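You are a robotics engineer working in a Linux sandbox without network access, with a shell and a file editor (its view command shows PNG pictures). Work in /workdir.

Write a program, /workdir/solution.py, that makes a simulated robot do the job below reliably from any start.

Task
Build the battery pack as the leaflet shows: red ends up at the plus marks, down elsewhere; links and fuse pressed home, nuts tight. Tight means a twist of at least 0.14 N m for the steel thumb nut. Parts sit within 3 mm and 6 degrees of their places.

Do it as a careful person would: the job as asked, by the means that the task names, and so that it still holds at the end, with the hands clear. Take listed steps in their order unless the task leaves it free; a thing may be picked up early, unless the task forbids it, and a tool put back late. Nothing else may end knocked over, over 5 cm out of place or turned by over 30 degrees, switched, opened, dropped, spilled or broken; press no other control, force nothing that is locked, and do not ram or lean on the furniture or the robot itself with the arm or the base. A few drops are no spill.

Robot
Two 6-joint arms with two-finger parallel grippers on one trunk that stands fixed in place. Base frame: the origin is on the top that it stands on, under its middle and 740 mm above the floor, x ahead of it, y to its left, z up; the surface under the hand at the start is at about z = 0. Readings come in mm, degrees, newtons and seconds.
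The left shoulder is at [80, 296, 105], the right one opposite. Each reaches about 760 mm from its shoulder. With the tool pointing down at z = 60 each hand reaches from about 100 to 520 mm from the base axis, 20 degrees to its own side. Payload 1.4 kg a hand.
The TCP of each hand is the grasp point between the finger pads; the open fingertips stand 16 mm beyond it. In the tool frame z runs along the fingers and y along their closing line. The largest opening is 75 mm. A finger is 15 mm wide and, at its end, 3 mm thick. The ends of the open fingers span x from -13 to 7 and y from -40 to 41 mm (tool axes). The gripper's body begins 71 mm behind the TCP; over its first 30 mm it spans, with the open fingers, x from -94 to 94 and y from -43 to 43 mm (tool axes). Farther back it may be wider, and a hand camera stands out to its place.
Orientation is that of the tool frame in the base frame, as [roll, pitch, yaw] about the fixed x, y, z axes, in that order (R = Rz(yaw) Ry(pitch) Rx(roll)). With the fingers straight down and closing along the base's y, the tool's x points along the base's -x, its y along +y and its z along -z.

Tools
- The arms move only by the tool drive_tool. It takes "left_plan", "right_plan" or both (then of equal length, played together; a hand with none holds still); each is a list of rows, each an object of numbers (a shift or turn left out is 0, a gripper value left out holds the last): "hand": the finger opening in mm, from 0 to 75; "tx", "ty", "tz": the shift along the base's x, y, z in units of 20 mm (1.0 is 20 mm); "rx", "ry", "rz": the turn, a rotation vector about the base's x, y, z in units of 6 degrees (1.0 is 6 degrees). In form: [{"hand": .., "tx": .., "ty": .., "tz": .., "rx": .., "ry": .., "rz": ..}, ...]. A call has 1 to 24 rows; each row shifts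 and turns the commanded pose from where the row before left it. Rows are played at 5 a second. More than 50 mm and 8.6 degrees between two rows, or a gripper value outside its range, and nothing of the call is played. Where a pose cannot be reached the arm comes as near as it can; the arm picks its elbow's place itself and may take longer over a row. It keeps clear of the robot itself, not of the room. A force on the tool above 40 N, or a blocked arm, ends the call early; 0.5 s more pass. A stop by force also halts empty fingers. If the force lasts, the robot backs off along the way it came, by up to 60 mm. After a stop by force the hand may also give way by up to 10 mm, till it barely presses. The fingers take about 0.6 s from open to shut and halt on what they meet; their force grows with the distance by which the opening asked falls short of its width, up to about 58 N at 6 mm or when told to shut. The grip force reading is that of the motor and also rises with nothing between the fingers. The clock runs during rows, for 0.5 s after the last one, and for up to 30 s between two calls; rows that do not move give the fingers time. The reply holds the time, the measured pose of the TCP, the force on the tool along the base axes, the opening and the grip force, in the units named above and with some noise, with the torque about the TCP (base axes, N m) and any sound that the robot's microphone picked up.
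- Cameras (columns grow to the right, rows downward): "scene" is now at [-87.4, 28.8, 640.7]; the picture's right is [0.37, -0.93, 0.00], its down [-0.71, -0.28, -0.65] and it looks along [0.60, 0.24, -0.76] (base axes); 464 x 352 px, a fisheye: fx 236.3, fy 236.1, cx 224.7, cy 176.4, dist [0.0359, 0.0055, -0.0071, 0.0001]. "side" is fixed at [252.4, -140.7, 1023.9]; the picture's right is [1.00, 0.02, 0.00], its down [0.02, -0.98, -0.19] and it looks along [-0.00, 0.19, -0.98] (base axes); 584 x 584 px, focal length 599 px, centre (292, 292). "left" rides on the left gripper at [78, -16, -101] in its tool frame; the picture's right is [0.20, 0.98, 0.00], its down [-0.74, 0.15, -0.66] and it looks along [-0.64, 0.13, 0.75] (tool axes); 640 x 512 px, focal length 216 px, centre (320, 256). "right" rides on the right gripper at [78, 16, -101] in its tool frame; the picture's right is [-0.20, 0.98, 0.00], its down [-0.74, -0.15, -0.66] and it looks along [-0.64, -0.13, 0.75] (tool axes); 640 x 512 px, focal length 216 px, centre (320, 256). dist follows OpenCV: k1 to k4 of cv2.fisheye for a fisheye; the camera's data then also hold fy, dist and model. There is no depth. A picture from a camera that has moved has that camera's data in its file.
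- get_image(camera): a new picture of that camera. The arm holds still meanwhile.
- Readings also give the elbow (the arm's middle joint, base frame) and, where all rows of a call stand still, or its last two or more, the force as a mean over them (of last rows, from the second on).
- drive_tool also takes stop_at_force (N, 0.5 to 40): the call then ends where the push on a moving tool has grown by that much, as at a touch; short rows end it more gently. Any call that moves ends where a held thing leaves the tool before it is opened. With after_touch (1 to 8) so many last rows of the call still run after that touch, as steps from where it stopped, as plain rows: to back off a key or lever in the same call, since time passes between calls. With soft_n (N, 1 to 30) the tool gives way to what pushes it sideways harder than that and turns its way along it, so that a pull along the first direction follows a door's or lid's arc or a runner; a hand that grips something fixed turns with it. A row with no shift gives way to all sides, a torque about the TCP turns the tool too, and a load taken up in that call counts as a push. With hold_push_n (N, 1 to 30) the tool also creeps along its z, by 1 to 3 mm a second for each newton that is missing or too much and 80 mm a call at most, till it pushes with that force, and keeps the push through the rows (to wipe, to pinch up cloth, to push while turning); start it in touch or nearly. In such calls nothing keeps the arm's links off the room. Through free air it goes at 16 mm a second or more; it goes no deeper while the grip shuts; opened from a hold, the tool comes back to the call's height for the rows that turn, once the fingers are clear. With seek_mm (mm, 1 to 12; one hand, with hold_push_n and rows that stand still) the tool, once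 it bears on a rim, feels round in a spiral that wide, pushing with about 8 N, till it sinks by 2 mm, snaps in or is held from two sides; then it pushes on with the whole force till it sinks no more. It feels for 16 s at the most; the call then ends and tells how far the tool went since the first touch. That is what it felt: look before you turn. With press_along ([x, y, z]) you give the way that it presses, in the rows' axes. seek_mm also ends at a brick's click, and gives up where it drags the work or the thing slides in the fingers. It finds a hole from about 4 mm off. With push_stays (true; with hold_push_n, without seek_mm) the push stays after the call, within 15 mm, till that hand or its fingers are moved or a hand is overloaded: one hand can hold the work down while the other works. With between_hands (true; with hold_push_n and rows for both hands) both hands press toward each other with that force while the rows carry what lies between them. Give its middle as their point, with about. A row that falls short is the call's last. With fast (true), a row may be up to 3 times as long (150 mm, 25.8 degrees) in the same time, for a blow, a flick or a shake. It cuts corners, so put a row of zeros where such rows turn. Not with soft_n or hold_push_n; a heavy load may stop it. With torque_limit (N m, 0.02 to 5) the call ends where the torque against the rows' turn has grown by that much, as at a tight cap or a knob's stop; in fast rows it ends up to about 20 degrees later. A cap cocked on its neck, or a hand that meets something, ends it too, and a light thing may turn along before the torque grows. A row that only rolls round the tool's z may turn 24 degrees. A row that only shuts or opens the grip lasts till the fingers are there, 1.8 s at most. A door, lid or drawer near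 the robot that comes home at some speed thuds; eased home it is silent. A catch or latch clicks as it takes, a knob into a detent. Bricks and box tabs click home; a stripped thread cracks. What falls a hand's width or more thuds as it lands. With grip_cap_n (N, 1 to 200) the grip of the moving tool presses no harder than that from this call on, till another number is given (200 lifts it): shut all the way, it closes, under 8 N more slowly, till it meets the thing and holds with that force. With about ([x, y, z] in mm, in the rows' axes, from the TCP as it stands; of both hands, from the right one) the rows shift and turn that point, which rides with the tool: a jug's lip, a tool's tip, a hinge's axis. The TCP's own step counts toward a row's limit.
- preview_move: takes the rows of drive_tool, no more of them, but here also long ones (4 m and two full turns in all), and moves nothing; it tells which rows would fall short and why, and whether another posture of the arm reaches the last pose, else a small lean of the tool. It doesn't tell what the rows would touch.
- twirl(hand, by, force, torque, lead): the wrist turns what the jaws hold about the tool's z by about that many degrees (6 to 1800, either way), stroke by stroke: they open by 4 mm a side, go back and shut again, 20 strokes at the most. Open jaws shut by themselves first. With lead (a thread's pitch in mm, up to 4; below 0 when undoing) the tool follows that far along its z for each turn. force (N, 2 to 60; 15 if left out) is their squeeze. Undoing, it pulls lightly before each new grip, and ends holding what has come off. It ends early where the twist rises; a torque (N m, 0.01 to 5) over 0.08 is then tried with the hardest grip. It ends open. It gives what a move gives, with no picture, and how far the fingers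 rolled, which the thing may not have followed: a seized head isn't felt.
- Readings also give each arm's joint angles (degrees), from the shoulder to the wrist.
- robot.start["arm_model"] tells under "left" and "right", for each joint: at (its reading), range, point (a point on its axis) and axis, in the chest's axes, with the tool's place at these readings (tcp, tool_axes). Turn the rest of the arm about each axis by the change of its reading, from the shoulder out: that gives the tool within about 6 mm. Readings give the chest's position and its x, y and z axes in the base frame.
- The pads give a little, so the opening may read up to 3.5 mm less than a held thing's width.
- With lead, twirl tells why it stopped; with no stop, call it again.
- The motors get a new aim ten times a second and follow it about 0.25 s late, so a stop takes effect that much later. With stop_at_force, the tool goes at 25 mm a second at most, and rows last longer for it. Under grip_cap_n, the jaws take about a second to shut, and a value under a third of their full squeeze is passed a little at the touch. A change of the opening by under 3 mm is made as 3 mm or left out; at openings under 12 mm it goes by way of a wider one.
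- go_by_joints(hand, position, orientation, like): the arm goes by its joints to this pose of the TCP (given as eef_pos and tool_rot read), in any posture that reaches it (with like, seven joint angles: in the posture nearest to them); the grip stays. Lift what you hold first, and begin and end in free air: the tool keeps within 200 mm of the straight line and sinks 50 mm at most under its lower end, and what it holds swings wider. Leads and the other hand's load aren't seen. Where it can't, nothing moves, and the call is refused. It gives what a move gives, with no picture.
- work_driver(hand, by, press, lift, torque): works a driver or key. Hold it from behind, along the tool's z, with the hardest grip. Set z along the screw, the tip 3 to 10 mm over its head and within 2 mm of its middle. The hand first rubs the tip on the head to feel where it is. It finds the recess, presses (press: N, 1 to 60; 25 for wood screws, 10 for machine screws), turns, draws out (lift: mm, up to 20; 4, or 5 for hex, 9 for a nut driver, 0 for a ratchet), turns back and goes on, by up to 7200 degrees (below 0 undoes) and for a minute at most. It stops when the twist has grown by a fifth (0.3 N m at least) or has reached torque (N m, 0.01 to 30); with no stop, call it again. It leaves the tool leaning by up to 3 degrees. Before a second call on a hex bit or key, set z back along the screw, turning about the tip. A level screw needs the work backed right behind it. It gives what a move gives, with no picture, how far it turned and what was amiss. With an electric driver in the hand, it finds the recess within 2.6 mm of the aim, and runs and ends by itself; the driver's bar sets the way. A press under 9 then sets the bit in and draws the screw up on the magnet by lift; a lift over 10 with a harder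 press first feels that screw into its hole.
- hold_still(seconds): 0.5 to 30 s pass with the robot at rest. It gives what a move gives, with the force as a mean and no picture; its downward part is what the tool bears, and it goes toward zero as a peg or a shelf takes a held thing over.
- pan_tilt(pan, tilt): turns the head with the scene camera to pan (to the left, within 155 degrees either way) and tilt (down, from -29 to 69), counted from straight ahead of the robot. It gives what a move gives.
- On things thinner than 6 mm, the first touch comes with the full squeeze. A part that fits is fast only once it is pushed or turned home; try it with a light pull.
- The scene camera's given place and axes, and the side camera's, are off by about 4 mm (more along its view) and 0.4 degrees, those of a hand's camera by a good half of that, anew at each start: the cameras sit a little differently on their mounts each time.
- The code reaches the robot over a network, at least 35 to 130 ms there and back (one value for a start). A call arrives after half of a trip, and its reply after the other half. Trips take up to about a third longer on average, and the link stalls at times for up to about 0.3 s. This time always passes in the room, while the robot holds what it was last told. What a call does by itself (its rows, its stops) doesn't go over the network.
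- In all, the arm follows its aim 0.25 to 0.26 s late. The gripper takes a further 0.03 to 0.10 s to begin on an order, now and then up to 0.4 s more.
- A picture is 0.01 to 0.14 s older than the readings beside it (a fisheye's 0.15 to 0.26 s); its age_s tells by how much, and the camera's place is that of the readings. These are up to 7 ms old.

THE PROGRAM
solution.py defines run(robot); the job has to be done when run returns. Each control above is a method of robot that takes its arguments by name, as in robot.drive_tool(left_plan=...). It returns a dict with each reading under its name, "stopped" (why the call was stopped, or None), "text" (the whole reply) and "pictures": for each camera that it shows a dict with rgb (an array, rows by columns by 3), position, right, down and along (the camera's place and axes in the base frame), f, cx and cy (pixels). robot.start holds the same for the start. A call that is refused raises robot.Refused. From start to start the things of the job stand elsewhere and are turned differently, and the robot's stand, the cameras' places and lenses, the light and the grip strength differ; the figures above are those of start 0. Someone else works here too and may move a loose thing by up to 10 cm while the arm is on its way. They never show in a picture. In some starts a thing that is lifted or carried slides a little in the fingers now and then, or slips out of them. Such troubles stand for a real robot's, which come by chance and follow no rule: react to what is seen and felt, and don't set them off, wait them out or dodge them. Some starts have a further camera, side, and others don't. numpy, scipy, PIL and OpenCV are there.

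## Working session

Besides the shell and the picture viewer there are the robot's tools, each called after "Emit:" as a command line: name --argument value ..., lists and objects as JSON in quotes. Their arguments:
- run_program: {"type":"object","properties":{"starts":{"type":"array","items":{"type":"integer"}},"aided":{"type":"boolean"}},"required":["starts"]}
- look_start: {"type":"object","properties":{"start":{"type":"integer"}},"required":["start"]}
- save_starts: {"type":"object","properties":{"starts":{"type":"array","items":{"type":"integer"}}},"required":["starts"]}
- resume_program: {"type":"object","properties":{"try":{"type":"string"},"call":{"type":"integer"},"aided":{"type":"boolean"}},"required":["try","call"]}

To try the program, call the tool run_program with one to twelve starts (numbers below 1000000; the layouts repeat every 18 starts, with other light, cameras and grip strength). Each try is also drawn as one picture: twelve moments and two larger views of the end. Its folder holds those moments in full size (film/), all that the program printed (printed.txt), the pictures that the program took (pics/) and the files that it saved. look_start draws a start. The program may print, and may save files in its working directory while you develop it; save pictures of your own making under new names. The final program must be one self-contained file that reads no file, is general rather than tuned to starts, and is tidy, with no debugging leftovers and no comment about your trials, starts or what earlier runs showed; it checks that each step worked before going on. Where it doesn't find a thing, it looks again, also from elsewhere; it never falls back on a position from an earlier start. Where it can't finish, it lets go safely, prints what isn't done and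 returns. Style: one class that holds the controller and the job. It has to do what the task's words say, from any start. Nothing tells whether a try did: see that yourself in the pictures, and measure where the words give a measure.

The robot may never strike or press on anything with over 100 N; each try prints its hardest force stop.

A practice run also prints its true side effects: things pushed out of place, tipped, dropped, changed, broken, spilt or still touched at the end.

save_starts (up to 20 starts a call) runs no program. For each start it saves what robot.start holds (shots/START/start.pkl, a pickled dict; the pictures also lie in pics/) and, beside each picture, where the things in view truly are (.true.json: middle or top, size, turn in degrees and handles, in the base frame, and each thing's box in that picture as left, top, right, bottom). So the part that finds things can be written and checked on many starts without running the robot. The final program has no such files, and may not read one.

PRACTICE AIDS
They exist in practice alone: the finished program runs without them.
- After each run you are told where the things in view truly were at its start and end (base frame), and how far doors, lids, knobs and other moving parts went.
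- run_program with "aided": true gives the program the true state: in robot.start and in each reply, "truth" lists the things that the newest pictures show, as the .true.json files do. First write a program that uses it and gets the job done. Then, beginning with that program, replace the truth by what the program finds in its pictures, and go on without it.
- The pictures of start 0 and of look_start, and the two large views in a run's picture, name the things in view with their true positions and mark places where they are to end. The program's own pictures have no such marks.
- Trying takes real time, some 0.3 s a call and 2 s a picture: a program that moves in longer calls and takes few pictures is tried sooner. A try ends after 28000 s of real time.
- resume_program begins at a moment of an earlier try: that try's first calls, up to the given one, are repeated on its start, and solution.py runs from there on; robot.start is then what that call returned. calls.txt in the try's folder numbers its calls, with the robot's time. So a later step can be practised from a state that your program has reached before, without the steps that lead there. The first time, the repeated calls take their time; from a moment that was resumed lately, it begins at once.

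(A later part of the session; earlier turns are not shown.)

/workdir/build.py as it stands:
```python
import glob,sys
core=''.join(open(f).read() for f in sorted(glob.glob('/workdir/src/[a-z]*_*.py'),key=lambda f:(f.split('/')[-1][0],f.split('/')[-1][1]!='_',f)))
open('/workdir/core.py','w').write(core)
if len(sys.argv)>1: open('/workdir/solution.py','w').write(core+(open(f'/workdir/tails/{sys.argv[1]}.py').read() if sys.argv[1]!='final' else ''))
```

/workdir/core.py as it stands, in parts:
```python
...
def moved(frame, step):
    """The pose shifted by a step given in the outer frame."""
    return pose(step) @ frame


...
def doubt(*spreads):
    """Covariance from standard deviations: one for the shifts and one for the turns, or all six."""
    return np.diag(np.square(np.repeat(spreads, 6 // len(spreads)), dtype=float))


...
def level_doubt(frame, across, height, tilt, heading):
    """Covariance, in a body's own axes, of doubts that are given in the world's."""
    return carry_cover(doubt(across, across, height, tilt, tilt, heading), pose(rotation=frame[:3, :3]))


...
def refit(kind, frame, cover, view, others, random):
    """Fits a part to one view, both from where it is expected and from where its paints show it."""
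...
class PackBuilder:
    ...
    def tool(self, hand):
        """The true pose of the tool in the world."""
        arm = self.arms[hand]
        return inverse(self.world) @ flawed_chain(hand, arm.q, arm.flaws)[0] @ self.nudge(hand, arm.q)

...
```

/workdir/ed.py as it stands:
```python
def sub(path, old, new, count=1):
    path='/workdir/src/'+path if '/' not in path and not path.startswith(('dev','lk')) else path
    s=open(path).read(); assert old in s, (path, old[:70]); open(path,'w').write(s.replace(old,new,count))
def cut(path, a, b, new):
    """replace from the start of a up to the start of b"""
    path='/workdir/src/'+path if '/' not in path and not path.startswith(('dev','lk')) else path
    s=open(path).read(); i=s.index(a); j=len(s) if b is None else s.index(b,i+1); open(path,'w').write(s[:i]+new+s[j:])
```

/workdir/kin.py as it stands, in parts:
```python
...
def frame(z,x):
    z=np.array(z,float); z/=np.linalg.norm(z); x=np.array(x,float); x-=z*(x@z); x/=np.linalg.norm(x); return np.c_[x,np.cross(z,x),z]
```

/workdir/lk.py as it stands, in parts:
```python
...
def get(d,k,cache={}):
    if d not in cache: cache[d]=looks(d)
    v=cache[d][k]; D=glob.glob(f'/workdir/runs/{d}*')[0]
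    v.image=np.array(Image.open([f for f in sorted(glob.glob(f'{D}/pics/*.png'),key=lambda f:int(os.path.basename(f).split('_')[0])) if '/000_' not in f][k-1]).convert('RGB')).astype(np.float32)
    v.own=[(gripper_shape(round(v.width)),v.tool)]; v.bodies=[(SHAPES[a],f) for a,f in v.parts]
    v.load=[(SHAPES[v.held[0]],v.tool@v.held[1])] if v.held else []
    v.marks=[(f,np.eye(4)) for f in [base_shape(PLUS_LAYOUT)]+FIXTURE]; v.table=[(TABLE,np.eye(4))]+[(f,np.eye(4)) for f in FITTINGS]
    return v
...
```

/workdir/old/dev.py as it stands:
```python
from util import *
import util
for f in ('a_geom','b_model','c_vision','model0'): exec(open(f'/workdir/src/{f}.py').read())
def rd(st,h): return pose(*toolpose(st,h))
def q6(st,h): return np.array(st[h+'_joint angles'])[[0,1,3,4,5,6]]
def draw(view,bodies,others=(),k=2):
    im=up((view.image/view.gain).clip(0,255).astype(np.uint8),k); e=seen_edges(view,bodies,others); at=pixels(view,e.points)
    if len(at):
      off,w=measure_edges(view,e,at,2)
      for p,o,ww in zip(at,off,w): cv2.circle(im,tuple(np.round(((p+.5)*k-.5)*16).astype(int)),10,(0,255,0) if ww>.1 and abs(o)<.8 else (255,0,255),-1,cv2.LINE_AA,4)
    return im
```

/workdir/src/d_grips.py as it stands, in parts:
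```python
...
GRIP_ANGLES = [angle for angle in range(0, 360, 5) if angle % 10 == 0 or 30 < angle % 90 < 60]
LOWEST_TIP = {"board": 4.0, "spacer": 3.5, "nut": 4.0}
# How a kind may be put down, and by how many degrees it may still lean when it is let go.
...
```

```bash
cd /workdir && python - <<'EOF'
from ed import *
sub('d_grips.py','LOWEST_TIP = {"board": 4.0,','LOWEST_TIP = {"link": 2.2, "board": 4.0,')
EOF
python build.py mix; (timeout 900 python t17.py 1 0 3 & timeout 900 python t17.py 5 7 14; wait)
```

```text
5 |ce L20>20 L10>10 L20>20 L10>10 |ce L-50>40R-30>60 L-50>40R40>-50 NONE NONE |ho L10>10 |li R0>0L45>-45 R20>20R-35>55 L20>20L-30>60 NONE |sp R20>20 L20>20 |bo L10>10 |nu L-10>-10L0>0 L20>20L0>0 |fu NONE 26s max 3.0
7 |ce R20>20 R20>20 R10>10 R20>20 |ce L60>-30L-30>60 L60>-30L45>-45 L-50>40L-30>60 L-50>40R10>10R-40>50 |ho R10>10 |li R45>-45 R10>10L-35>55 R2>0R-30>60 R10>10R-30>60 |sp R20>20 R20>20 |bo R10>10 |nu R0>0 R0>0 |fu NONE 36s max 3.2
14 |ce L10>10 L20>20 L10>10 L-10>-10 |ce L40>-50 L0>0L-30>60 L19>10L-35>55 NONE |ho L10>10 |li R-33>55 R-30>60 L20>20L-40>50 R0>0R-30>60 |sp L10>10 L20>20 |bo L10>10 |nu L0>0 L0>0 |fu L0>0L-30>60 21s max 2.5
1 |ce L20>20 L20>20 L10>10 R20>20 |ce R-50>40L40>-50 L-50>40R35>-55 L-55>35L-30>60 L55>-35L10>10L-40>50 |ho L10>10 |li R-25>60 R10>10L-40>50 R-3>10L-40>50 NONE |sp R10>10 R20>20 |bo L20>20 |nu R0>0 R10>10L0>0 |fu R10>10R-30>60 42s max 3.7
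0 |ce L20>20 L20>20 L20>20 L20>20 |ce L35>-55 L0>0L-30>60 R-45>45L-35>55 R60>-30L10>10R-40>50 |ho L10>10 |li L46>-45 R0>0R-35>55 R0>0R-35>55 R0>0R-35>55 |sp R20>20 R45>45 |bo R14>10L20>20 |nu L0>0 R0>0 |fu R10>10R-30>60 29s max 2.5
3 |ce R20>20 R20>20 R20>20 R20>20 |ce L60>-30L40>-50 L60>-30L-30>60 NONE R-50>40R-30>60 |ho R10>10 |li R45>-45 R0>0R45>-45 NONE NONE |sp R16>20 R20>20 |bo NONE |nu R0>0 NONE |fu R0>0R-30>60 29s max 4.7
```

Emit:
run_program --starts '[0,1,13]'

```text
start 0: the program ran to its end; ended at 133 s after 53 calls; force stops 0; side effects: none; picture: runs/017_start0/film.png
truly, at the start (base frame, mm): light blue lithium cell middle [248.0, 354.0, 9.0], turned 0.0 degrees; light blue lithium cell middle [297.0, 353.0, 9.0], turned 0.0 degrees; light blue lithium cell middle [205.0, 243.0, 33.0], turned 61.0 degrees; light blue lithium cell middle [243.0, 194.0, 43.0], turned -179.0 degrees; light blue lithium cell middle [452.0, 193.0, 43.0], turned 124.0 degrees; light blue lithium cell middle [402.0, 182.0, 43.0], turned 166.0 degrees; light blue lithium cell middle [469.0, 86.0, 33.0], turned 169.0 degrees; light blue lithium cell middle [404.0, 223.0, 43.0], turned -90.0 degrees; white cell holder middle [253.0, 40.0, 22.0], turned -90.0 degrees; black spacer middle [472.0, -139.0, 7.0], turned 28.0 degrees; black spacer middle [454.0, -166.0, 17.0], turned -126.0 degrees; protection board middle [426.0, -39.0, 23.0], turned 93.0 degrees; orange link middle [320.0, -187.0, 17.0], turned 177.0 degrees; orange link middle [365.0, -279.0, 7.0], turned 170.0 degrees; orange link middle [78.0, -96.0, 7.0], turned -86.0 degrees; orange link middle [126.0, -213.0, 7.0], turned 177.0 degrees
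truly, at the end (base frame, mm): light blue lithium cell middle [248.0, 354.0, 9.0], turned 0.0 degrees; light blue lithium cell middle [297.0, 353.0, 9.0], turned 0.0 degrees; light blue lithium cell middle [205.0, 243.0, 33.0], turned 61.0 degrees; light blue lithium cell middle [243.0, 194.0, 43.0], turned -179.0 degrees; light blue lithium cell middle [452.0, 193.0, 43.0], turned 124.0 degrees; light blue lithium cell middle [402.0, 182.0, 43.0], turned 166.0 degrees; light blue lithium cell middle [469.0, 86.0, 33.0], turned 169.0 degrees; light blue lithium cell middle [404.0, 223.0, 43.0], turned -90.0 degrees; white cell holder middle [253.0, 40.0, 22.0], turned -90.0 degrees; black spacer middle [472.0, -139.0, 7.0], turned 28.0 degrees; black spacer middle [454.0, -166.0, 17.0], turned -126.0 degrees; protection board middle [426.0, -39.0, 23.0], turned 93.0 degrees; orange link middle [320.0, -187.0, 17.0], turned 177.0 degrees; orange link middle [365.0, -279.0, 7.0], turned 170.0 degrees; orange link middle [78.0, -96.0, 7.0], turned -86.0 degrees; orange link middle [126.0, -213.0, 7.0], turned 177.0 degrees
CRASH , line 40, in refit
    f=rf(*a); st['al']=f; st['ov']=2*f.merit-f.score; return f
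  File "solution.py", line 1173, in refit
    return fits[fits[1].merit > fits[0].merit + 0.03]
           ~~~~^^^^^^^^^^^^^^^^^^^^^^^^^^^^^^^^^^^^^^
TypeError: list indices must be integers or slices, not numpy.bool

calls 53 pics 22 sim 132 cpu 39 wait 96

start 1: the program ran to its end; ended at 130 s after 54 calls; force stops 0; side effects: none; picture: runs/017_start1/film.png
truly, at the start (base frame, mm): light blue lithium cell middle [274.0, 126.0, 43.0], turned 48.0 degrees; light blue lithium cell middle [416.0, 225.0, 33.0], turned 57.0 degrees; light blue lithium cell middle [244.0, 277.0, 33.0], turned 98.0 degrees; light blue lithium cell middle [235.0, 143.0, 43.0], turned -4.0 degrees; light blue lithium cell middle [308.0, 217.0, 43.0], turned -90.0 degrees; light blue lithium cell middle [421.0, 112.0, 33.0], turned -39.0 degrees; light blue lithium cell middle [382.0, 131.0, 43.0], turned 67.0 degrees; light blue lithium cell middle [364.0, 95.0, 43.0], turned -178.0 degrees; white cell holder middle [203.0, -10.0, 22.0], turned -90.0 degrees; black spacer middle [364.0, -185.0, 17.0], turned -90.0 degrees; black spacer middle [327.0, -210.0, 17.0], turned -135.0 degrees; protection board middle [375.0, -10.0, 25.0], turned -90.0 degrees; orange link middle [155.0, -148.0, 13.0], turned -180.0 degrees; orange link middle [338.0, -300.0, 12.0], turned -110.0 degrees; orange link middle [276.0, -323.0, 7.0], turned -56.0 degrees; orange link middle [145.0, -258.0, 12.0], turned -177.0 degrees
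truly, at the end (base frame, mm): light blue lithium cell middle [274.0, 126.0, 43.0], turned 48.0 degrees; light blue lithium cell middle [416.0, 225.0, 33.0], turned 57.0 degrees; light blue lithium cell middle [244.0, 277.0, 33.0], turned 98.0 degrees; light blue lithium cell middle [235.0, 143.0, 43.0], turned -4.0 degrees; light blue lithium cell middle [308.0, 217.0, 43.0], turned -90.0 degrees; light blue lithium cell middle [421.0, 112.0, 33.0], turned -39.0 degrees; light blue lithium cell middle [382.0, 131.0, 43.0], turned 67.0 degrees; light blue lithium cell middle [364.0, 95.0, 43.0], turned -178.0 degrees; white cell holder middle [203.0, -10.0, 22.0], turned -90.0 degrees; black spacer middle [364.0, -185.0, 17.0], turned -90.0 degrees; black spacer middle [327.0, -210.0, 17.0], turned -135.0 degrees; protection board middle [375.0, -10.0, 25.0], turned -90.0 degrees; orange link middle [155.0, -148.0, 13.0], turned -180.0 degrees; orange link middle [338.0, -300.0, 12.0], turned -110.0 degrees; orange link middle [276.0, -323.0, 7.0], turned -56.0 degrees; orange link middle [145.0, -258.0, 12.0], turned -177.0 degrees
CRASH , line 40, in refit
    f=rf(*a); st['al']=f; st['ov']=2*f.merit-f.score; return f
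  File "solution.py", line 1173, in refit
    return fits[fits[1].merit > fits[0].merit + 0.03]
           ~~~~^^^^^^^^^^^^^^^^^^^^^^^^^^^^^^^^^^^^^^
TypeError: list indices must be integers or slices, not numpy.bool

calls 54 pics 22 sim 130 cpu 26 wait 99

start 13: the program ran to its end; ended at 121 s after 51 calls; force stops 0; side effects: none; picture: runs/017_start13/film.png
truly, at the start (base frame, mm): light blue lithium cell middle [172.0, 192.0, 9.0], turned 90.0 degrees; light blue lithium cell middle [262.0, 156.0, 43.0], turned 3.0 degrees; light blue lithium cell middle [382.0, 321.0, 33.0], turned 94.0 degrees; light blue lithium cell middle [318.0, 184.0, 43.0], turned 127.0 degrees; light blue lithium cell middle [404.0, 193.0, 43.0], turned 81.0 degrees; light blue lithium cell middle [495.0, 248.0, 9.0], turned -90.0 degrees; light blue lithium cell middle [404.0, 267.0, 43.0], turned -90.0 degrees; light blue lithium cell middle [413.0, 151.0, 43.0], turned 95.0 degrees; white cell holder middle [253.0, 40.0, 22.0], turned -90.0 degrees; black spacer middle [329.0, -146.0, 17.0], turned -24.0 degrees; black spacer middle [392.0, -171.0, 17.0], turned -5.0 degrees; protection board middle [425.0, 40.0, 25.0], turned -90.0 degrees; orange link middle [208.0, -77.0, 14.0], turned 180.0 degrees; orange link middle [279.0, -112.0, 17.0], turned -96.0 degrees; orange link middle [107.0, -96.0, 7.0], turned -124.0 degrees; orange link middle [223.0, -278.0, 7.0], turned 116.0 degrees
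truly, at the end (base frame, mm): light blue lithium cell middle [172.0, 192.0, 9.0], turned 90.0 degrees; light blue lithium cell middle [262.0, 156.0, 43.0], turned 3.0 degrees; light blue lithium cell middle [382.0, 321.0, 33.0], turned 94.0 degrees; light blue lithium cell middle [318.0, 184.0, 43.0], turned 127.0 degrees; light blue lithium cell middle [404.0, 193.0, 43.0], turned 81.0 degrees; light blue lithium cell middle [495.0, 248.0, 9.0], turned -90.0 degrees; light blue lithium cell middle [404.0, 267.0, 43.0], turned -90.0 degrees; light blue lithium cell middle [413.0, 151.0, 43.0], turned 95.0 degrees; white cell holder middle [253.0, 40.0, 22.0], turned -90.0 degrees; black spacer middle [329.0, -146.0, 17.0], turned -24.0 degrees; black spacer middle [392.0, -171.0, 17.0], turned -5.0 degrees; protection board middle [425.0, 40.0, 25.0], turned -90.0 degrees; orange link middle [208.0, -77.0, 14.0], turned 180.0 degrees; orange link middle [279.0, -112.0, 17.0], turned -96.0 degrees; orange link middle [107.0, -96.0, 7.0], turned -124.0 degrees; orange link middle [223.0, -278.0, 7.0], turned 116.0 degrees
CRASH , line 40, in refit
    f=rf(*a); st['al']=f; st['ov']=2*f.merit-f.score; return f
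  File "solution.py", line 1173, in refit
    return fits[fits[1].merit > fits[0].merit + 0.03]
           ~~~~^^^^^^^^^^^^^^^^^^^^^^^^^^^^^^^^^^^^^^
TypeError: list indices must be integers or slices, not numpy.bool

calls 51 pics 22 sim 121 cpu 28 wait 91
```

```bash
cd /workdir && python - <<'EOF'
from ed import *
sub('c2_find.py','return fits[fits[1].merit > fits[0].merit + 0.03]','return fits[1] if fits[1].merit > fits[0].merit + 0.03 else fits[0]')
EOF
python build.py mix; cat > t23.py <<'EOF'
from lk import *
rnd=np.random.default_rng(0)
for k in (22,31,26,29):
    v=get('014',k); t=time.time()
    if v.held: kind,f=v.held[0],v.tool@v.held[1]; oth=v.marks+v.table+v.bodies; cov=doubt(1.,2)
    else:
        i=int(np.argmin([np.linalg.norm(f[:2,3]-v.tool[:2,3]) for _,f in v.parts])); kind,f=v.parts[i]; oth=v.marks+v.table+v.bodies[:i]+v.bodies[i+1:]; cov=level_doubt(f,4,.25,.25,8); f=moved(f,(3,-3,0))
    r=refit(kind,f,cov,v,oth,rnd); print(k,kind,r.merit,r.frame[:3,3]-f[:3,3],time.time()-t)
EOF
python t23.py; python -m pyflakes core.py 2>/dev/null | head
```

```text
22 cell 0.8107750420618198 [-2.7  2.9 -0. ] 0.08971691131591797
31 cell 0.7560857582341143 [-2.8  3.4 -0. ] 0.07883501052856445
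26 cell 0.8409711943966958 [ 0.1 -0.1  0. ] 0.07551383972167969
29 cell 0.8037933165213516 [-0.1  0.5  0.2] 0.08028173446655273
```

Emit:
run_program --starts '[0,1,13]'

```text
start 0: the program ran to its end; ended at 976 s after 559 calls; force stops 0; side effects: none; picture: runs/018_start0/film.png
truly, at the start (base frame, mm): light blue lithium cell middle [248.0, 354.0, 9.0], turned 0.0 degrees; light blue lithium cell middle [297.0, 353.0, 9.0], turned 0.0 degrees; light blue lithium cell middle [205.0, 243.0, 33.0], turned 61.0 degrees; light blue lithium cell middle [243.0, 194.0, 43.0], turned -179.0 degrees; light blue lithium cell middle [452.0, 193.0, 43.0], turned 124.0 degrees; light blue lithium cell middle [402.0, 182.0, 43.0], turned 166.0 degrees; light blue lithium cell middle [469.0, 86.0, 33.0], turned 169.0 degrees; light blue lithium cell middle [404.0, 223.0, 43.0], turned -90.0 degrees; white cell holder middle [253.0, 40.0, 22.0], turned -90.0 degrees; black spacer middle [472.0, -139.0, 7.0], turned 28.0 degrees; black spacer middle [454.0, -166.0, 17.0], turned -126.0 degrees; protection board middle [426.0, -39.0, 23.0], turned 93.0 degrees; orange link middle [320.0, -187.0, 17.0], turned 177.0 degrees; orange link middle [365.0, -279.0, 7.0], turned 170.0 degrees; orange link middle [78.0, -96.0, 7.0], turned -86.0 degrees; orange link middle [126.0, -213.0, 7.0], turned 177.0 degrees
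truly, at the end (base frame, mm): light blue lithium cell middle [248.0, 354.0, 9.0], turned 0.0 degrees; light blue lithium cell middle [297.0, 353.0, 9.0], turned 0.0 degrees; light blue lithium cell middle [205.0, 243.0, 33.0], turned 61.0 degrees; light blue lithium cell middle [243.0, 194.0, 43.0], turned -179.0 degrees; light blue lithium cell middle [452.0, 193.0, 43.0], turned 124.0 degrees; light blue lithium cell middle [402.0, 182.0, 43.0], turned 166.0 degrees; light blue lithium cell middle [469.0, 86.0, 33.0], turned 169.0 degrees; light blue lithium cell middle [404.0, 223.0, 43.0], turned -90.0 degrees; white cell holder middle [344.0, 39.0, 78.0], turned -90.0 degrees; black spacer middle [345.0, 111.0, 89.0], turned 1.0 degrees; black spacer middle [344.0, -33.0, 89.0], turned -46.0 degrees; protection board middle [344.0, 40.0, 103.0], turned -90.0 degrees; orange link middle [345.0, 81.0, 85.0], turned -90.0 degrees; orange link middle [345.0, 53.0, 86.0], turned -90.0 degrees; orange link middle [78.0, -96.0, 7.0], turned -86.0 degrees; orange link middle [126.0, -213.0, 7.0], turned 177.0 degrees
calls 559 pics 204 sim 976 cpu 76 wait 1823

start 1: the program ran to its end; ended at 1106 s after 654 calls; force stops 0; side effects: none; picture: runs/018_start1/film.png
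truly, at the start (base frame, mm): light blue lithium cell middle [274.0, 126.0, 43.0], turned 48.0 degrees; light blue lithium cell middle [416.0, 225.0, 33.0], turned 57.0 degrees; light blue lithium cell middle [244.0, 277.0, 33.0], turned 98.0 degrees; light blue lithium cell middle [235.0, 143.0, 43.0], turned -4.0 degrees; light blue lithium cell middle [308.0, 217.0, 43.0], turned -90.0 degrees; light blue lithium cell middle [421.0, 112.0, 33.0], turned -39.0 degrees; light blue lithium cell middle [382.0, 131.0, 43.0], turned 67.0 degrees; light blue lithium cell middle [364.0, 95.0, 43.0], turned -178.0 degrees; white cell holder middle [203.0, -10.0, 22.0], turned -90.0 degrees; black spacer middle [364.0, -185.0, 17.0], turned -90.0 degrees; black spacer middle [327.0, -210.0, 17.0], turned -135.0 degrees; protection board middle [375.0, -10.0, 25.0], turned -90.0 degrees; orange link middle [155.0, -148.0, 13.0], turned -180.0 degrees; orange link middle [338.0, -300.0, 12.0], turned -110.0 degrees; orange link middle [276.0, -323.0, 7.0], turned -56.0 degrees; orange link middle [145.0, -258.0, 12.0], turned -177.0 degrees
truly, at the end (base frame, mm): light blue lithium cell middle [274.0, 126.0, 43.0], turned 48.0 degrees; light blue lithium cell middle [416.0, 225.0, 33.0], turned 57.0 degrees; light blue lithium cell middle [244.0, 277.0, 33.0], turned 98.0 degrees; light blue lithium cell middle [235.0, 143.0, 43.0], turned -4.0 degrees; light blue lithium cell middle [308.0, 217.0, 43.0], turned -90.0 degrees; light blue lithium cell middle [421.0, 112.0, 33.0], turned -39.0 degrees; light blue lithium cell middle [382.0, 131.0, 43.0], turned 67.0 degrees; light blue lithium cell middle [364.0, 95.0, 43.0], turned -178.0 degrees; white cell holder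 middle [294.0, -10.0, 78.0], turned -90.0 degrees; black spacer middle [295.0, 62.0, 89.0], turned -82.0 degrees; black spacer middle [294.0, -82.0, 89.0], turned -80.0 degrees; protection board middle [295.0, -10.0, 104.0], turned -91.0 degrees; orange link middle [294.0, 32.0, 88.0], turned -90.0 degrees; orange link middle [337.0, -301.0, 12.0], turned -110.0 degrees; orange link middle [295.0, 4.0, 84.0], turned -90.0 degrees; orange link middle [144.0, -257.0, 12.0], turned -177.0 degrees
calls 654 pics 223 sim 1106 cpu 90 wait 1834

start 13: the program ran to its end; ended at 1267 s after 665 calls; force stops 0; side effects: none; picture: runs/018_start13/film.png
truly, at the start (base frame, mm): light blue lithium cell middle [172.0, 192.0, 9.0], turned 90.0 degrees; light blue lithium cell middle [262.0, 156.0, 43.0], turned 3.0 degrees; light blue lithium cell middle [382.0, 321.0, 33.0], turned 94.0 degrees; light blue lithium cell middle [318.0, 184.0, 43.0], turned 127.0 degrees; light blue lithium cell middle [404.0, 193.0, 43.0], turned 81.0 degrees; light blue lithium cell middle [495.0, 248.0, 9.0], turned -90.0 degrees; light blue lithium cell middle [404.0, 267.0, 43.0], turned -90.0 degrees; light blue lithium cell middle [413.0, 151.0, 43.0], turned 95.0 degrees; white cell holder middle [253.0, 40.0, 22.0], turned -90.0 degrees; black spacer middle [329.0, -146.0, 17.0], turned -24.0 degrees; black spacer middle [392.0, -171.0, 17.0], turned -5.0 degrees; protection board middle [425.0, 40.0, 25.0], turned -90.0 degrees; orange link middle [208.0, -77.0, 14.0], turned 180.0 degrees; orange link middle [279.0, -112.0, 17.0], turned -96.0 degrees; orange link middle [107.0, -96.0, 7.0], turned -124.0 degrees; orange link middle [223.0, -278.0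, 7.0], turned 116.0 degrees
truly, at the end (base frame, mm): light blue lithium cell middle [172.0, 192.0, 9.0], turned 90.0 degrees; light blue lithium cell middle [262.0, 156.0, 43.0], turned 3.0 degrees; light blue lithium cell middle [382.0, 321.0, 33.0], turned 94.0 degrees; light blue lithium cell middle [363.0, -2.0, 50.0], turned 82.0 degrees; light blue lithium cell middle [327.0, 82.0, 50.0], turned 66.0 degrees; light blue lithium cell middle [495.0, 248.0, 9.0], turned -90.0 degrees; light blue lithium cell middle [327.0, 26.0, 50.0], turned -150.0 degrees; light blue lithium cell middle [363.0, 54.0, 50.0], turned 79.0 degrees; white cell holder middle [345.0, 40.0, 78.0], turned -90.0 degrees; black spacer middle [329.0, -146.0, 17.0], turned -24.0 degrees; black spacer middle [392.0, -171.0, 17.0], turned -5.0 degrees; protection board middle [425.0, 40.0, 25.0], turned -90.0 degrees; orange link middle [208.0, -77.0, 14.0], turned 180.0 degrees; orange link middle [279.0, -112.0, 17.0], turned -96.0 degrees; orange link middle [107.0, -96.0, 7.0], turned -124.0 degrees; orange link middle [223.0, -278.0, 7.0], turned 116.0 degrees
calls 665 pics 272 sim 1267 cpu 145 wait 1050
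```

View /workdir/runs/018_start0/film.png

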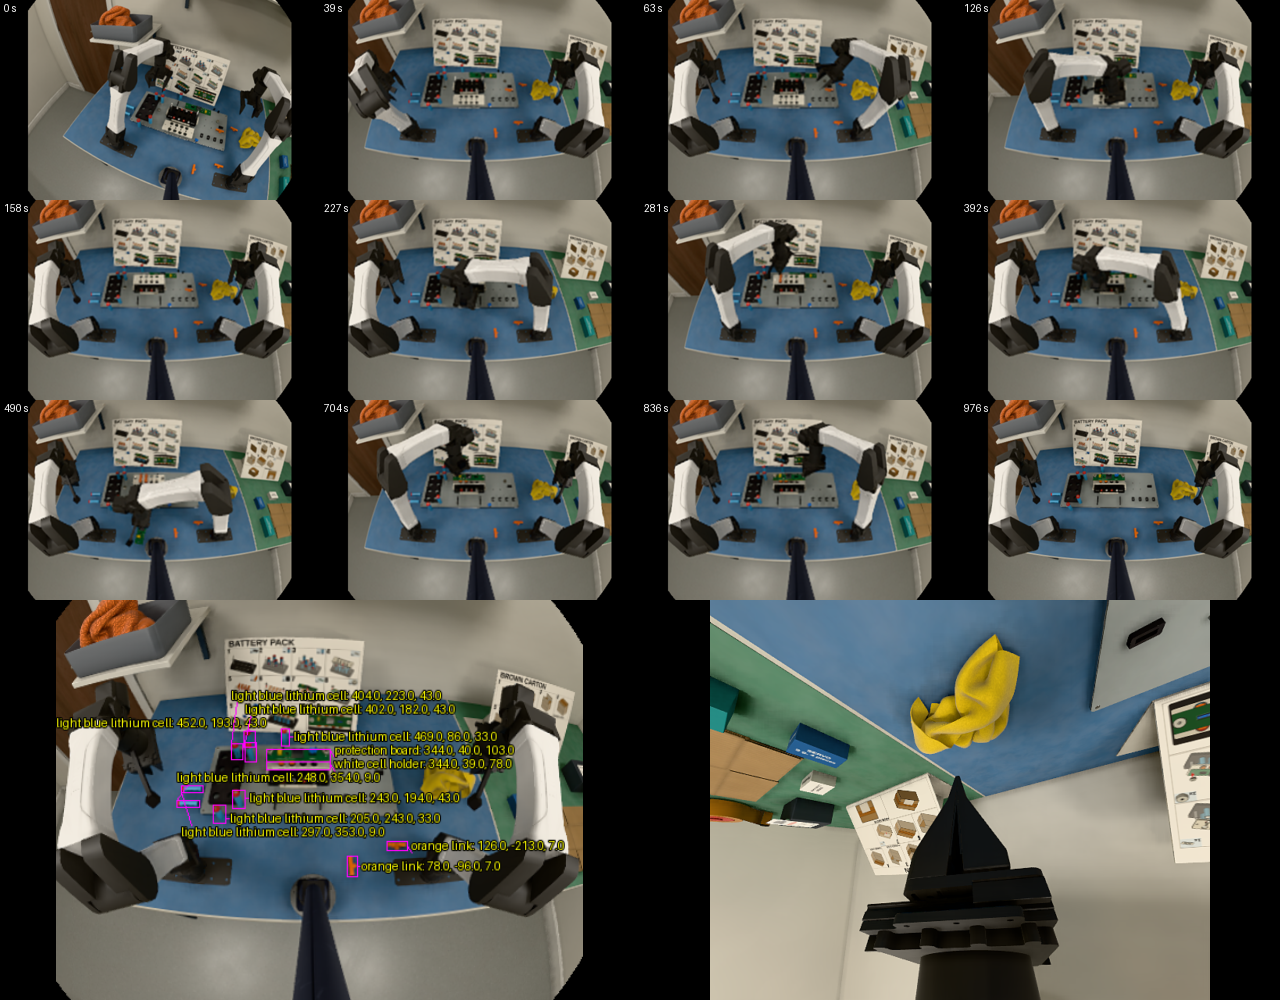

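```bash
cd /workdir && grep -v "^  look\|settle" runs/018_start0/out.txt | cut -c1-210 | head -150
```

```text
 detect 20 views 19s ho[-92 -0 18]0.96 bo[81 -79 16]0.83t ce[-102 154 10]0.89 ce[107 153 10]0.88 ce[124 46 0]0.85 ce[59 183 10]0.85 ce[-48 281 9]0.84 ce[-140 203 0]0.81 ce[57 142 10]0.81 ce[-97 282 9]0.78 li[-2
== call 50 t=93 holder 1 cpu 25
 plan 0.2s ('left', 'pick', 'tilt', 10, '[-92.0 1.0 36.0]', 'cost 2.3', 'w60')
   sight holder OK e0.95/390 o0.81 moved [0.1 -0.2 -0.2] 0.1deg
   sight holder OK e0.96/389 o0.79 moved [-0.0 0.0 0.0] 0.0deg
   sight holder OK e0.94/387 o0.74 moved [0.1 -0.0 -0.0] 0.1deg
   drive 60 {} 0.0 1.5s went [0.2 -0.1 0.5] F [-0.9 -0.1 0.5] w58.9 g58
   load e0.95/361 o0.74 slip [-0.6 -0.1 -0.6 0.0 -0.1 0.1] w58.9 at [-91.8 -0.6 18.4] z [0.1 0.2] yaw 0.0
   load e0.87/356 o0.69 slip [0.0 -0.1 -0.2 0.0 0.0 -0.0] w58.9 at [-91.5 -0.9 48.8] z [0.2 0.0] yaw 0.0
== call 63 t=128 holder 1 cpu 26
 plan 0.0s ('left', 'place', 'tilt', 10, '[0.1 1.3 90.0]', 'cost 0.7', None)
   load e0.85/363 o0.72 slip [0.0 0.0 0.0 -0.0 -0.0 -0.0] w58.9 at [0.8 -1.5 114.6] z [-0.5 0.1] yaw 0.2
   load e0.82/347 o0.68 slip [-0.0 -0.0 -0.0 -0.0 0.0 -0.0] w58.9 at [-0.8 0.1 106.4] z [0.1 -0.1] yaw -0.1
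   load e0.84/349 o0.68 slip [0.0 0.0 0.0 -0.0 -0.0 0.0] w58.9 at [-0.4 0.3 105.8] z [0.2 -0.0] yaw 0.0
   load e0.83/347 o0.66 slip [-0.0 0.0 0.0 -0.0 -0.0 -0.0] w58.9 at [0.4 0.1 100.6] z [0.0 0.1] yaw 0.1
   load e0.86/338 o0.65 slip [-0.0 0.0 0.0 -0.0 -0.0 0.0] w58.9 at [0.7 -0.3 85.1] z [-0.1 0.2] yaw 0.0
   load e0.88/338 o0.72 slip [-0.0 0.0 0.0 0.0 0.2 -0.0] w58.9 at [0.9 -0.5 74.1] z [-0.2 0.1] yaw 0.1
   load e0.89/339 o0.69 slip [-0.0 -0.0 0.0 -0.0 0.3 0.0] w58.9 at [0.9 -0.5 74.1] z [-0.5 0.1] yaw 0.0
   drive 81 {} 66.0 2.6s went [0.2 0.0 0.6] F [-0.1 0.9 0.3] w65.9 g0
   standing holder e0.96/369 o0.75 [0.6 -0.2 1.1] 0.3deg
== call 83 t=144 link 2 cpu 28
 plan 0.7s ('left', 'pick', 'tilt', 45, '[-267.9 -120.1 17.3]', 'cost 5.3', 'w48')
   sight link OK e0.88/90 o0.90 moved [-1.4 1.6 0.2] 0.2deg
   sight link NO e0.61/84 o0.34 moved [-0.0 -0.3 0.0] 0.0deg
the link is not where it was
 detect 3 views 1s li[-267 -136 7]0.79t
== call 96 t=168 link 2 cpu 31
 plan 0.2s ('left', 'pick', 'tilt', 44, '[-268.2 -120.2 17.7]', 'cost 4.7', 'w48')
   sight link OK e0.86/84 o0.92 moved [-0.8 1.4 0.2] 0.7deg
   sight link OK e0.69/84 o0.44 moved [-0.6 0.6 -0.1] 0.6deg
   [103 drive_tool] left hand out of reach, approached as far as the arm can: row 1 (row 1: the arm would meet the robot's body; short by 6.0 mm and 0.0 degrees)
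   [104 drive_tool] left hand out of reach, approached as far as the arm can: row 1 (row 1: the arm would meet the robot's body; short by 7.0 mm and 0.0 degrees)
   [105 drive_tool] left hand out of reach, approached as far as the arm can: row 1 (row 1: the arm would meet the robot's body; short by 7.0 mm and 0.0 degrees)
   [106 drive_tool] left hand out of reach, approached as far as the arm can: row 1 (row 1: the arm would meet the robot's body; short by 7.0 mm and 0.0 degrees)
   [107 drive_tool] left hand out of reach, approached as far as the arm can: row 1 (row 1: the arm would meet the robot's body; short by 7.0 mm and 0.0 degrees)
   [108 drive_tool] left hand out of reach, approached as far as the arm can: row 1 (row 1: the arm would meet the robot's body; short by 6.0 mm and 0.0 degrees)
   sight link NO e0.62/84 o0.25 moved [-0.1 0.2 0.1] 0.1deg
the link is not where it was
 detect 3 views 1s li[-267 -137 7]0.77t
== call 117 t=203 link 2 cpu 34
 plan 0.4s ('right', 'pick', 'tilt', 0, '[-21.7 -226.9 27.3]', 'cost 7.9', 'w48')
   sight link OK e0.61/97 o0.84 moved [0.1 0.0 0.0] 0.0deg
   sight link OK e0.67/97 o0.83 moved [-0.0 -0.2 -0.0] 0.3deg
   sight link OK e0.64/91 o0.81 moved [0.0 0.2 -0.0] 0.1deg
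   drive 129 {} 0.0 1.7s went [0.1 0.4 -0.3] F [-0.1 0.4 -0.3] w46.8 g58
   load e0.63/69 o0.83 slip [-0.3 0.1 0.0 -0.0 -0.1 0.0] w46.8 at [-26.1 -226.7 16.8] z [57.3 -2.3] yaw 87.7
   load e0.74/69 o0.85 slip [-0.1 0.0 -0.1 0.0 -1.6 -0.1] w46.8 at [-25.1 -226.2 47.5] z [57.2 -2.2] yaw 87.8
== call 132 t=216 link 2 cpu 35
 plan 0.3s ('right', 'relay', 'tilt', -1, '[-94.2 0.8 26.5]', 'cost 6.8', None)
   load e0.77/67 o0.83 slip [-0.0 0.1 -0.2 -0.0 1.6 -0.0] w46.8 at [-89.5 -1.8 51.4] z [-56.4 10.2] yaw -100.2
   load e0.68/68 o0.85 slip [-0.0 0.1 -0.0 -0.0 -0.9 0.0] w46.8 at [-89.1 0.4 20.9] z [-56.5 9.5] yaw -99.6
   drive 140 {} 56.6 1.0s went [-0.2 -0.6 -0.4] F [-0.5 0.7 1.3] w56.9 g0
   sight link OK e0.68/97 o0.81 moved [-0.2 0.8 0.0] 0.1deg
== call 142 t=233 link 2 cpu 36
 plan 0.2s ('right', 'pick', 'tilt', -35, '[-105.5 3.5 26.6]', 'cost 3.9', 'w48')
   sight link OK e0.82/91 o0.89 moved [-0.1 0.1 0.0] 0.1deg
   sight link OK e0.82/93 o0.91 moved [0.1 0.0 0.0] 0.1deg
   sight link OK e0.83/92 o0.90 moved [-0.0 0.1 0.1] 0.1deg
   drive 149 {} 0.0 1.7s went [0.4 0.9 0.6] F [-0.9 -2.2 0.5] w46.8 g58
   load e0.78/78 o0.92 slip [0.1 -0.0 0.1 0.0 -0.0 0.0] w46.8 at [-88.8 1.3 16.4] z [-56.4 9.8] yaw -99.9
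   load e0.63/78 o0.92 slip [0.4 -0.0 -0.5 -0.0 -1.5 0.0] w46.8 at [-88.9 1.1 45.7] z [-56.4 9.9] yaw -99.9
== call 152 t=242 link 2 cpu 37
 plan 0.1s ('right', 'place', 'tilt', 53, '[-0.1 32.4 97.6]', 'cost 1.6', None)
   load e0.68/76 o0.86 slip [-0.2 -0.0 -0.2 0.0 2.1 -0.0] w46.8 at [1.1 40.4 110.8] z [-0.6 2.4] yaw 179.9
   load e0.65/68 o0.85 slip [-0.1 0.0 -0.1 0.0 0.2 -0.0] w46.8 at [0.3 41.4 90.5] z [0.1 0.0] yaw 179.9
   load e0.64/71 o0.86 slip [0.0 0.1 0.0 -0.0 0.2 -0.0] w46.8 at [-0.4 41.7 91.0] z [-0.1 0.2] yaw 180.0
   load e0.66/65 o0.79 slip [0.0 0.0 0.0 0.0 0.4 -0.0] w46.8 at [0.8 41.7 88.6] z [0.1 0.3] yaw 179.9
   [169 drive_tool] the right tool went since the first touch: [-0.1, -0.1, -5.6]
   [169 drive_tool] heard: snap
   [169 drive_tool] stopped in row 2 (right hand): it sank and bears again, or is held from two sides; the commanded pose is now the measured one
   drive 169 {'hold_push_n': 9, 'press_along': [0, 0, -1], 'seek_mm': 3} None 9.5s went [-1.7 1.3 -6.0] F [0.7 -1.8 2.4] w46.8 g58
   load e0.67/53 o0.85 slip [-0.0 0.0 -0.0 0.0 0.2 -0.0] w46.8 at [-0.8 43.4 83.2] z [-0.5 -2.6] yaw -178.7
   load e0.81/41 o0.87 slip [-0.0 0.0 -0.0 0.0 0.2 -0.0] w46.8 at [-0.7 43.3 82.3] z [-0.5 -2.5] yaw -178.7
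   load e0.82/38 o0.88 slip [0.0 0.0 0.0 0.0 0.2 -0.0] w46.8 at [-1.0 43.5 81.9] z [-0.4 -2.4] yaw -178.7
   load e0.97/30 o0.67 slip [-0.0 -0.0 -0.0 0.0 -0.0 -0.0] w46.8 at [-1.1 43.6 81.4] z [-0.3 -2.7] yaw -178.7
   drive 177 {} 53.6 2.0s went [0.6 -0.4 1.9] F [0.7 0.6 -0.6] w53.8 g0
   standing link e0.78/66 o0.86 [-0.1 -0.0 3.0] 0.9deg
   drive 186 {'hold_push_n': 30, 'press_along': [0, 0, -1]} None 3.6s went [-2.0 2.5 -16.3] F [-0.2 0.1 32.3] w0.0 g43
   standing link e0.78/55 o0.96 [0.4 1.3 3.5] 4.5deg
== call 189 t=288 link 1 cpu 40
 plan 0.3s ('right', 'pick', 'tilt', 0, '[23.9 -319.4 17.4]', 'cost 7.9', 'w48')
   sight link OK e0.75/97 o0.83 moved [-0.3 0.1 -0.0] 0.2deg
   sight link OK e0.75/97 o0.82 moved [-0.1 -0.0 -0.1] 0.0deg
   sight link OK e0.69/90 o0.81 moved [0.5 -0.7 -0.0] 0.0deg
   drive 202 {} 0.0 1.4s went [0.1 -0.4 -0.1] F [-0.5 -0.2 0.2] w46.8 g58
   load e0.72/69 o0.84 slip [-0.2 -0.2 0.5 -0.3 -1.5 -0.2] w46.8 at [19.2 -319.3 5.9] z [56.4 -10.2] yaw 79.8
   load e0.78/69 o0.83 slip [-0.0 0.0 0.0 0.0 -0.8 0.0] w46.8 at [19.8 -318.6 36.0] z [56.3 -10.2] yaw 79.7
== call 205 t=304 link 1 cpu 41
 plan 0.3s ('right', 'relay', 'tilt', -2, '[-94.3 0.6 27.2]', 'cost 6.8', None)
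   load e0.76/66 o0.83 slip [-0.0 0.1 -0.5 0.0 2.6 -0.0] w46.8 at [-89.5 -1.5 50.8] z [-56.3 10.5] yaw -100.6
   load e0.75/68 o0.86 slip [-0.1 0.1 0.1 0.0 -0.6 -0.0] w46.8 at [-88.9 -0.0 22.1] z [-56.6 9.2] yaw -99.2
   drive 212 {} 56.6 1.0s went [0.2 -0.4 -1.3] F [-0.6 1.5 1.5] w56.9 g0
   sight link OK e0.60/97 o0.80 moved [0.6 -0.4 0.1] 0.0deg
== call 214 t=319 link 1 cpu 41
 plan 0.1s ('right', 'pick', 'tilt', -35, '[-104.7 2.3 26.6]', 'cost 3.9', 'w48')
   sight link OK e0.79/84 o0.88 moved [-0.1 -0.1 0.0] 0.0deg
   sight link OK e0.82/86 o0.91 moved [0.2 -0.1 0.0] 0.1deg
   sight link OK e0.82/84 o0.90 moved [-0.1 -0.1 0.1] 0.1deg
   drive 225 {} 0.0 1.4s went [-0.1 0.2 -0.2] F [0.1 0.3 1.5] w46.8 g58
   load e0.79/78 o0.92 slip [-0.3 0.0 -0.2 -0.1 -0.0 0.1] w46.8 at [-88.3 -0.3 16.8] z [-56.4 9.9] yaw -100.0
   load e0.57/77 o0.92 slip [-0.1 -0.0 0.2 -0.0 -1.2 0.1] w46.8 at [-88.5 -0.7 45.6] z [-56.4 10.0] yaw -100.0
== call 228 t=332 link 1 cpu 43
 plan 0.1s ('right', 'place', 'tilt', 54, '[-0.0 3.4 97.3]', 'cost 1.7', None)
   load e0.61/77 o0.81 slip [-0.3 -0.0 -0.3 0.0 1.5 -0.0] w46.8 at [0.8 11.9 110.0] z [-0.3 1.8] yaw 179.9
   load e0.86/43 o0.90 slip [-0.0 -0.0 -0.0 0.0 -0.0 -0.0] w46.8 at [-1.7 14.7 91.5] z [-0.1 -0.3] yaw 179.9
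   load e0.80/34 o0.79 slip [-0.0 -0.0 -0.0 0.0 -0.2 -0.0] w46.8 at [0.7 13.6 91.1] z [-0.1 -0.2] yaw 179.8
   load e0.91/34 o0.89 slip [0.0 -0.0 0.0 0.0 0.5 -0.0] w46.8 at [0.8 13.2 92.4] z [-0.4 0.5] yaw -179.8
   load e0.83/35 o0.79 slip [-0.0 0.0 -0.0 -0.0 0.1 0.0] w46.8 at [-0.0 13.7 90.2] z [-0.2 0.2] yaw 179.9
   load e0.92/33 o0.80 slip [0.0 -0.0 0.0 0.0 0.1 -0.0] w46.8 at [0.5 14.3 88.8] z [-0.4 -0.3] yaw 179.9
   [256 drive_tool] the right tool went since the first touch: [-1.4, -3.7, -4.1]
   drive 256 {'hold_push_n': 9, 'press_along': [0, 0, -1], 'seek_mm': 3} None 17.4s went [-1.2 -4.4 -7.3] F [-0.5 -2.3 10.9] w46.8 g58
   load e0.32/27 o0.06 slip [-0.0 0.0 0.0 0.0 -0.0 0.0] w46.8 at [0.4 13.4 85.3] z [-2.2 -6.3] yaw 178.9
   load e0.00/26 o0.00 slip [-0.0 0.0 0.0 0.0 -0.0 0.0] w46.8 at [0.5 13.7 85.3] z [-1.9 -6.8] yaw 179.4
   load e0.00/0 o0.00 slip [-0.0 0.0 0.0 0.0 -0.0 0.0] w46.8 at [0.5 13.8 85.0] z [-2.0 -7.5] yaw 179.6
   load e0.00/0 o0.00 slip [-0.0 0.0 0.0 0.0 -0.0 0.0] w46.8 at [0.5 14.1 84.9] z [-2.0 -8.2] yaw 179.8
   drive 264 {} 53.6 1.5s went [2.3 -0.5 -4.0] F [-4.6 -8.3 17.7] w55.8 g12
   standing link e0.59/41 o0.45 [-0.0 -0.1 4.0] 0.7deg
   drive 277 {'hold_push_n': 30, 'press_along': [0, 0, -1]} None 3.4s went [-2.4 -2.1 -17.2] F [-16.2 1.3 30.6] w0.0 g41
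   standing link e0.72/57 o0.94 [0.3 -0.3 8.2] 1.8deg
== call 280 t=397 spacer 2 cpu 48
 plan 2.3s ('right', 'pick', 'tilt', 20, '[106.8 -207.0 30.5]', 'cost 1.9', 'w11')
   [281 drive_tool] heard: snap
   sight spacer OK e0.81/56 o0.86 moved [-0.4 0.1 0.1] 0.0deg
   sight spacer OK e0.80/57 o0.89 moved [-0.3 0.6 0.1] 0.0deg
   sight spacer OK e0.78/56 o0.89 moved [0.2 0.4 0.1] 0.0deg
   drive 290 {} 0.0 1.1s went [1.0 -0.2 0.3] F [-3.3 0.2 -0.5] w10.5 g58
   load e0.89/19 o0.97 slip [-1.0 0.0 0.3 -0.0 -0.1 0.0] w10.5 at [109.2 -205.4 10.4] z [-0.1 -0.1] yaw 15.1
   load e0.93/19 o0.94 slip [-0.1 0.0 -0.3 0.0 0.8 -0.0] w10.5 at [109.4 -205.4 39.2] z [0.9 0.2] yaw 15.1
== call 293 t=415 spacer 2 cpu 51
 plan 0.3s ('right', 'place', 'tilt', 21, '[-1.6 -73.7 101.5]', 'cost 0.9', None)
   load e0.85/16 o0.93 slip [-0.0 -0.0 -0.1 0.0 0.7 -0.0] w10.5 at [0.3 -72.6 115.5] z [-0.2 0.4] yaw 44.8
   load e0.82/16 o0.92 slip [0.1 0.0 0.2 -0.0 0.0 0.0] w10.5 at [-0.5 -71.3 106.1] z [0.0 0.1] yaw 45.2
   load e0.78/18 o0.92 slip [-0.1 0.0 -0.2 -0.0 0.1 0.0] w10.5 at [0.1 -71.5 108.1] z [-0.0 -0.0] yaw 45.1
   load e0.83/16 o0.91 slip [0.0 0.0 -0.0 -0.0 0.3 0.0] w10.5 at [-2.0 -73.6 105.0] z [-0.2 -0.2] yaw 45.1
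   [308 drive_tool] the right tool went since the first touch: [2.2, 0.6, -22.6]
   [308 drive_tool] stopped in row 2 (right hand): it sank and bears again, or is held from two sides; the commanded pose is now the measured one
   drive 308 {'hold_push_n': 9, 'press_along': [0, 0, -1], 'seek_mm': 3} None 4.0s went [1.8 1.2 -22.4] F [-1.1 -0.2 3.6] w10.5 g57
   load e0.97/13 o0.47 slip [-0.0 0.0 -0.0 -0.0 0.2 0.0] w10.5 at [0.3 -72.8 82.5] z [-0.6 -0.5] yaw 44.9
   load e0.98/13 o0.38 slip [-0.0 0.0 -0.0 -0.0 0.3 0.0] w10.5 at [0.3 -72.8 82.6] z [-0.5 -0.3] yaw 44.9
   load e0.98/13 o0.40 slip [-0.0 0.0 -0.0 -0.0 0.3 0.0] w10.5 at [0.3 -72.7 82.6] z [-0.5 -0.4] yaw 44.9
   load e0.98/14 o0.44 slip [-0.0 0.0 -0.0 -0.0 0.4 0.0] w10.5 at [0.3 -72.8 82.6] z [-0.4 -0.3] yaw 44.9
   drive 316 {} 17.0 1.7s went [0.5 0.5 -3.8] F [-1.0 -0.7 4.3] w17.6 g0
   standing spacer e0.77/49 o0.13 [0.1 -0.2 2.0] 0.2deg
== call 318 t=436 spacer 1 cpu 53
 plan 0.2s ('right', 'pick', 'tilt', 45, '[124.0 -189.2 19.1]', 'cost 3.1', 'w11')
   sight spacer OK e0.79/56 o0.86 moved [0.1 -0.5 0.1] 0.0deg
   sight spacer OK e0.76/51 o0.90 moved [-0.4 -0.4 0.1] 0.0deg
   sight spacer OK e0.72/41 o0.86 moved [0.6 -0.4 0.1] 0.0deg
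   drive 331 {} 0.0 1.0s went [-0.5 -0.4 -0.3] F [4.4 -0.6 1.4] w10.1 g58
   load e0.82/12 o0.88 slip [0.0 -0.0 -0.0 0.0 -0.1 -0.0] w10.1 at [126.7 -180.6 0.2] z [0.1 -0.2] yaw 75.0
```

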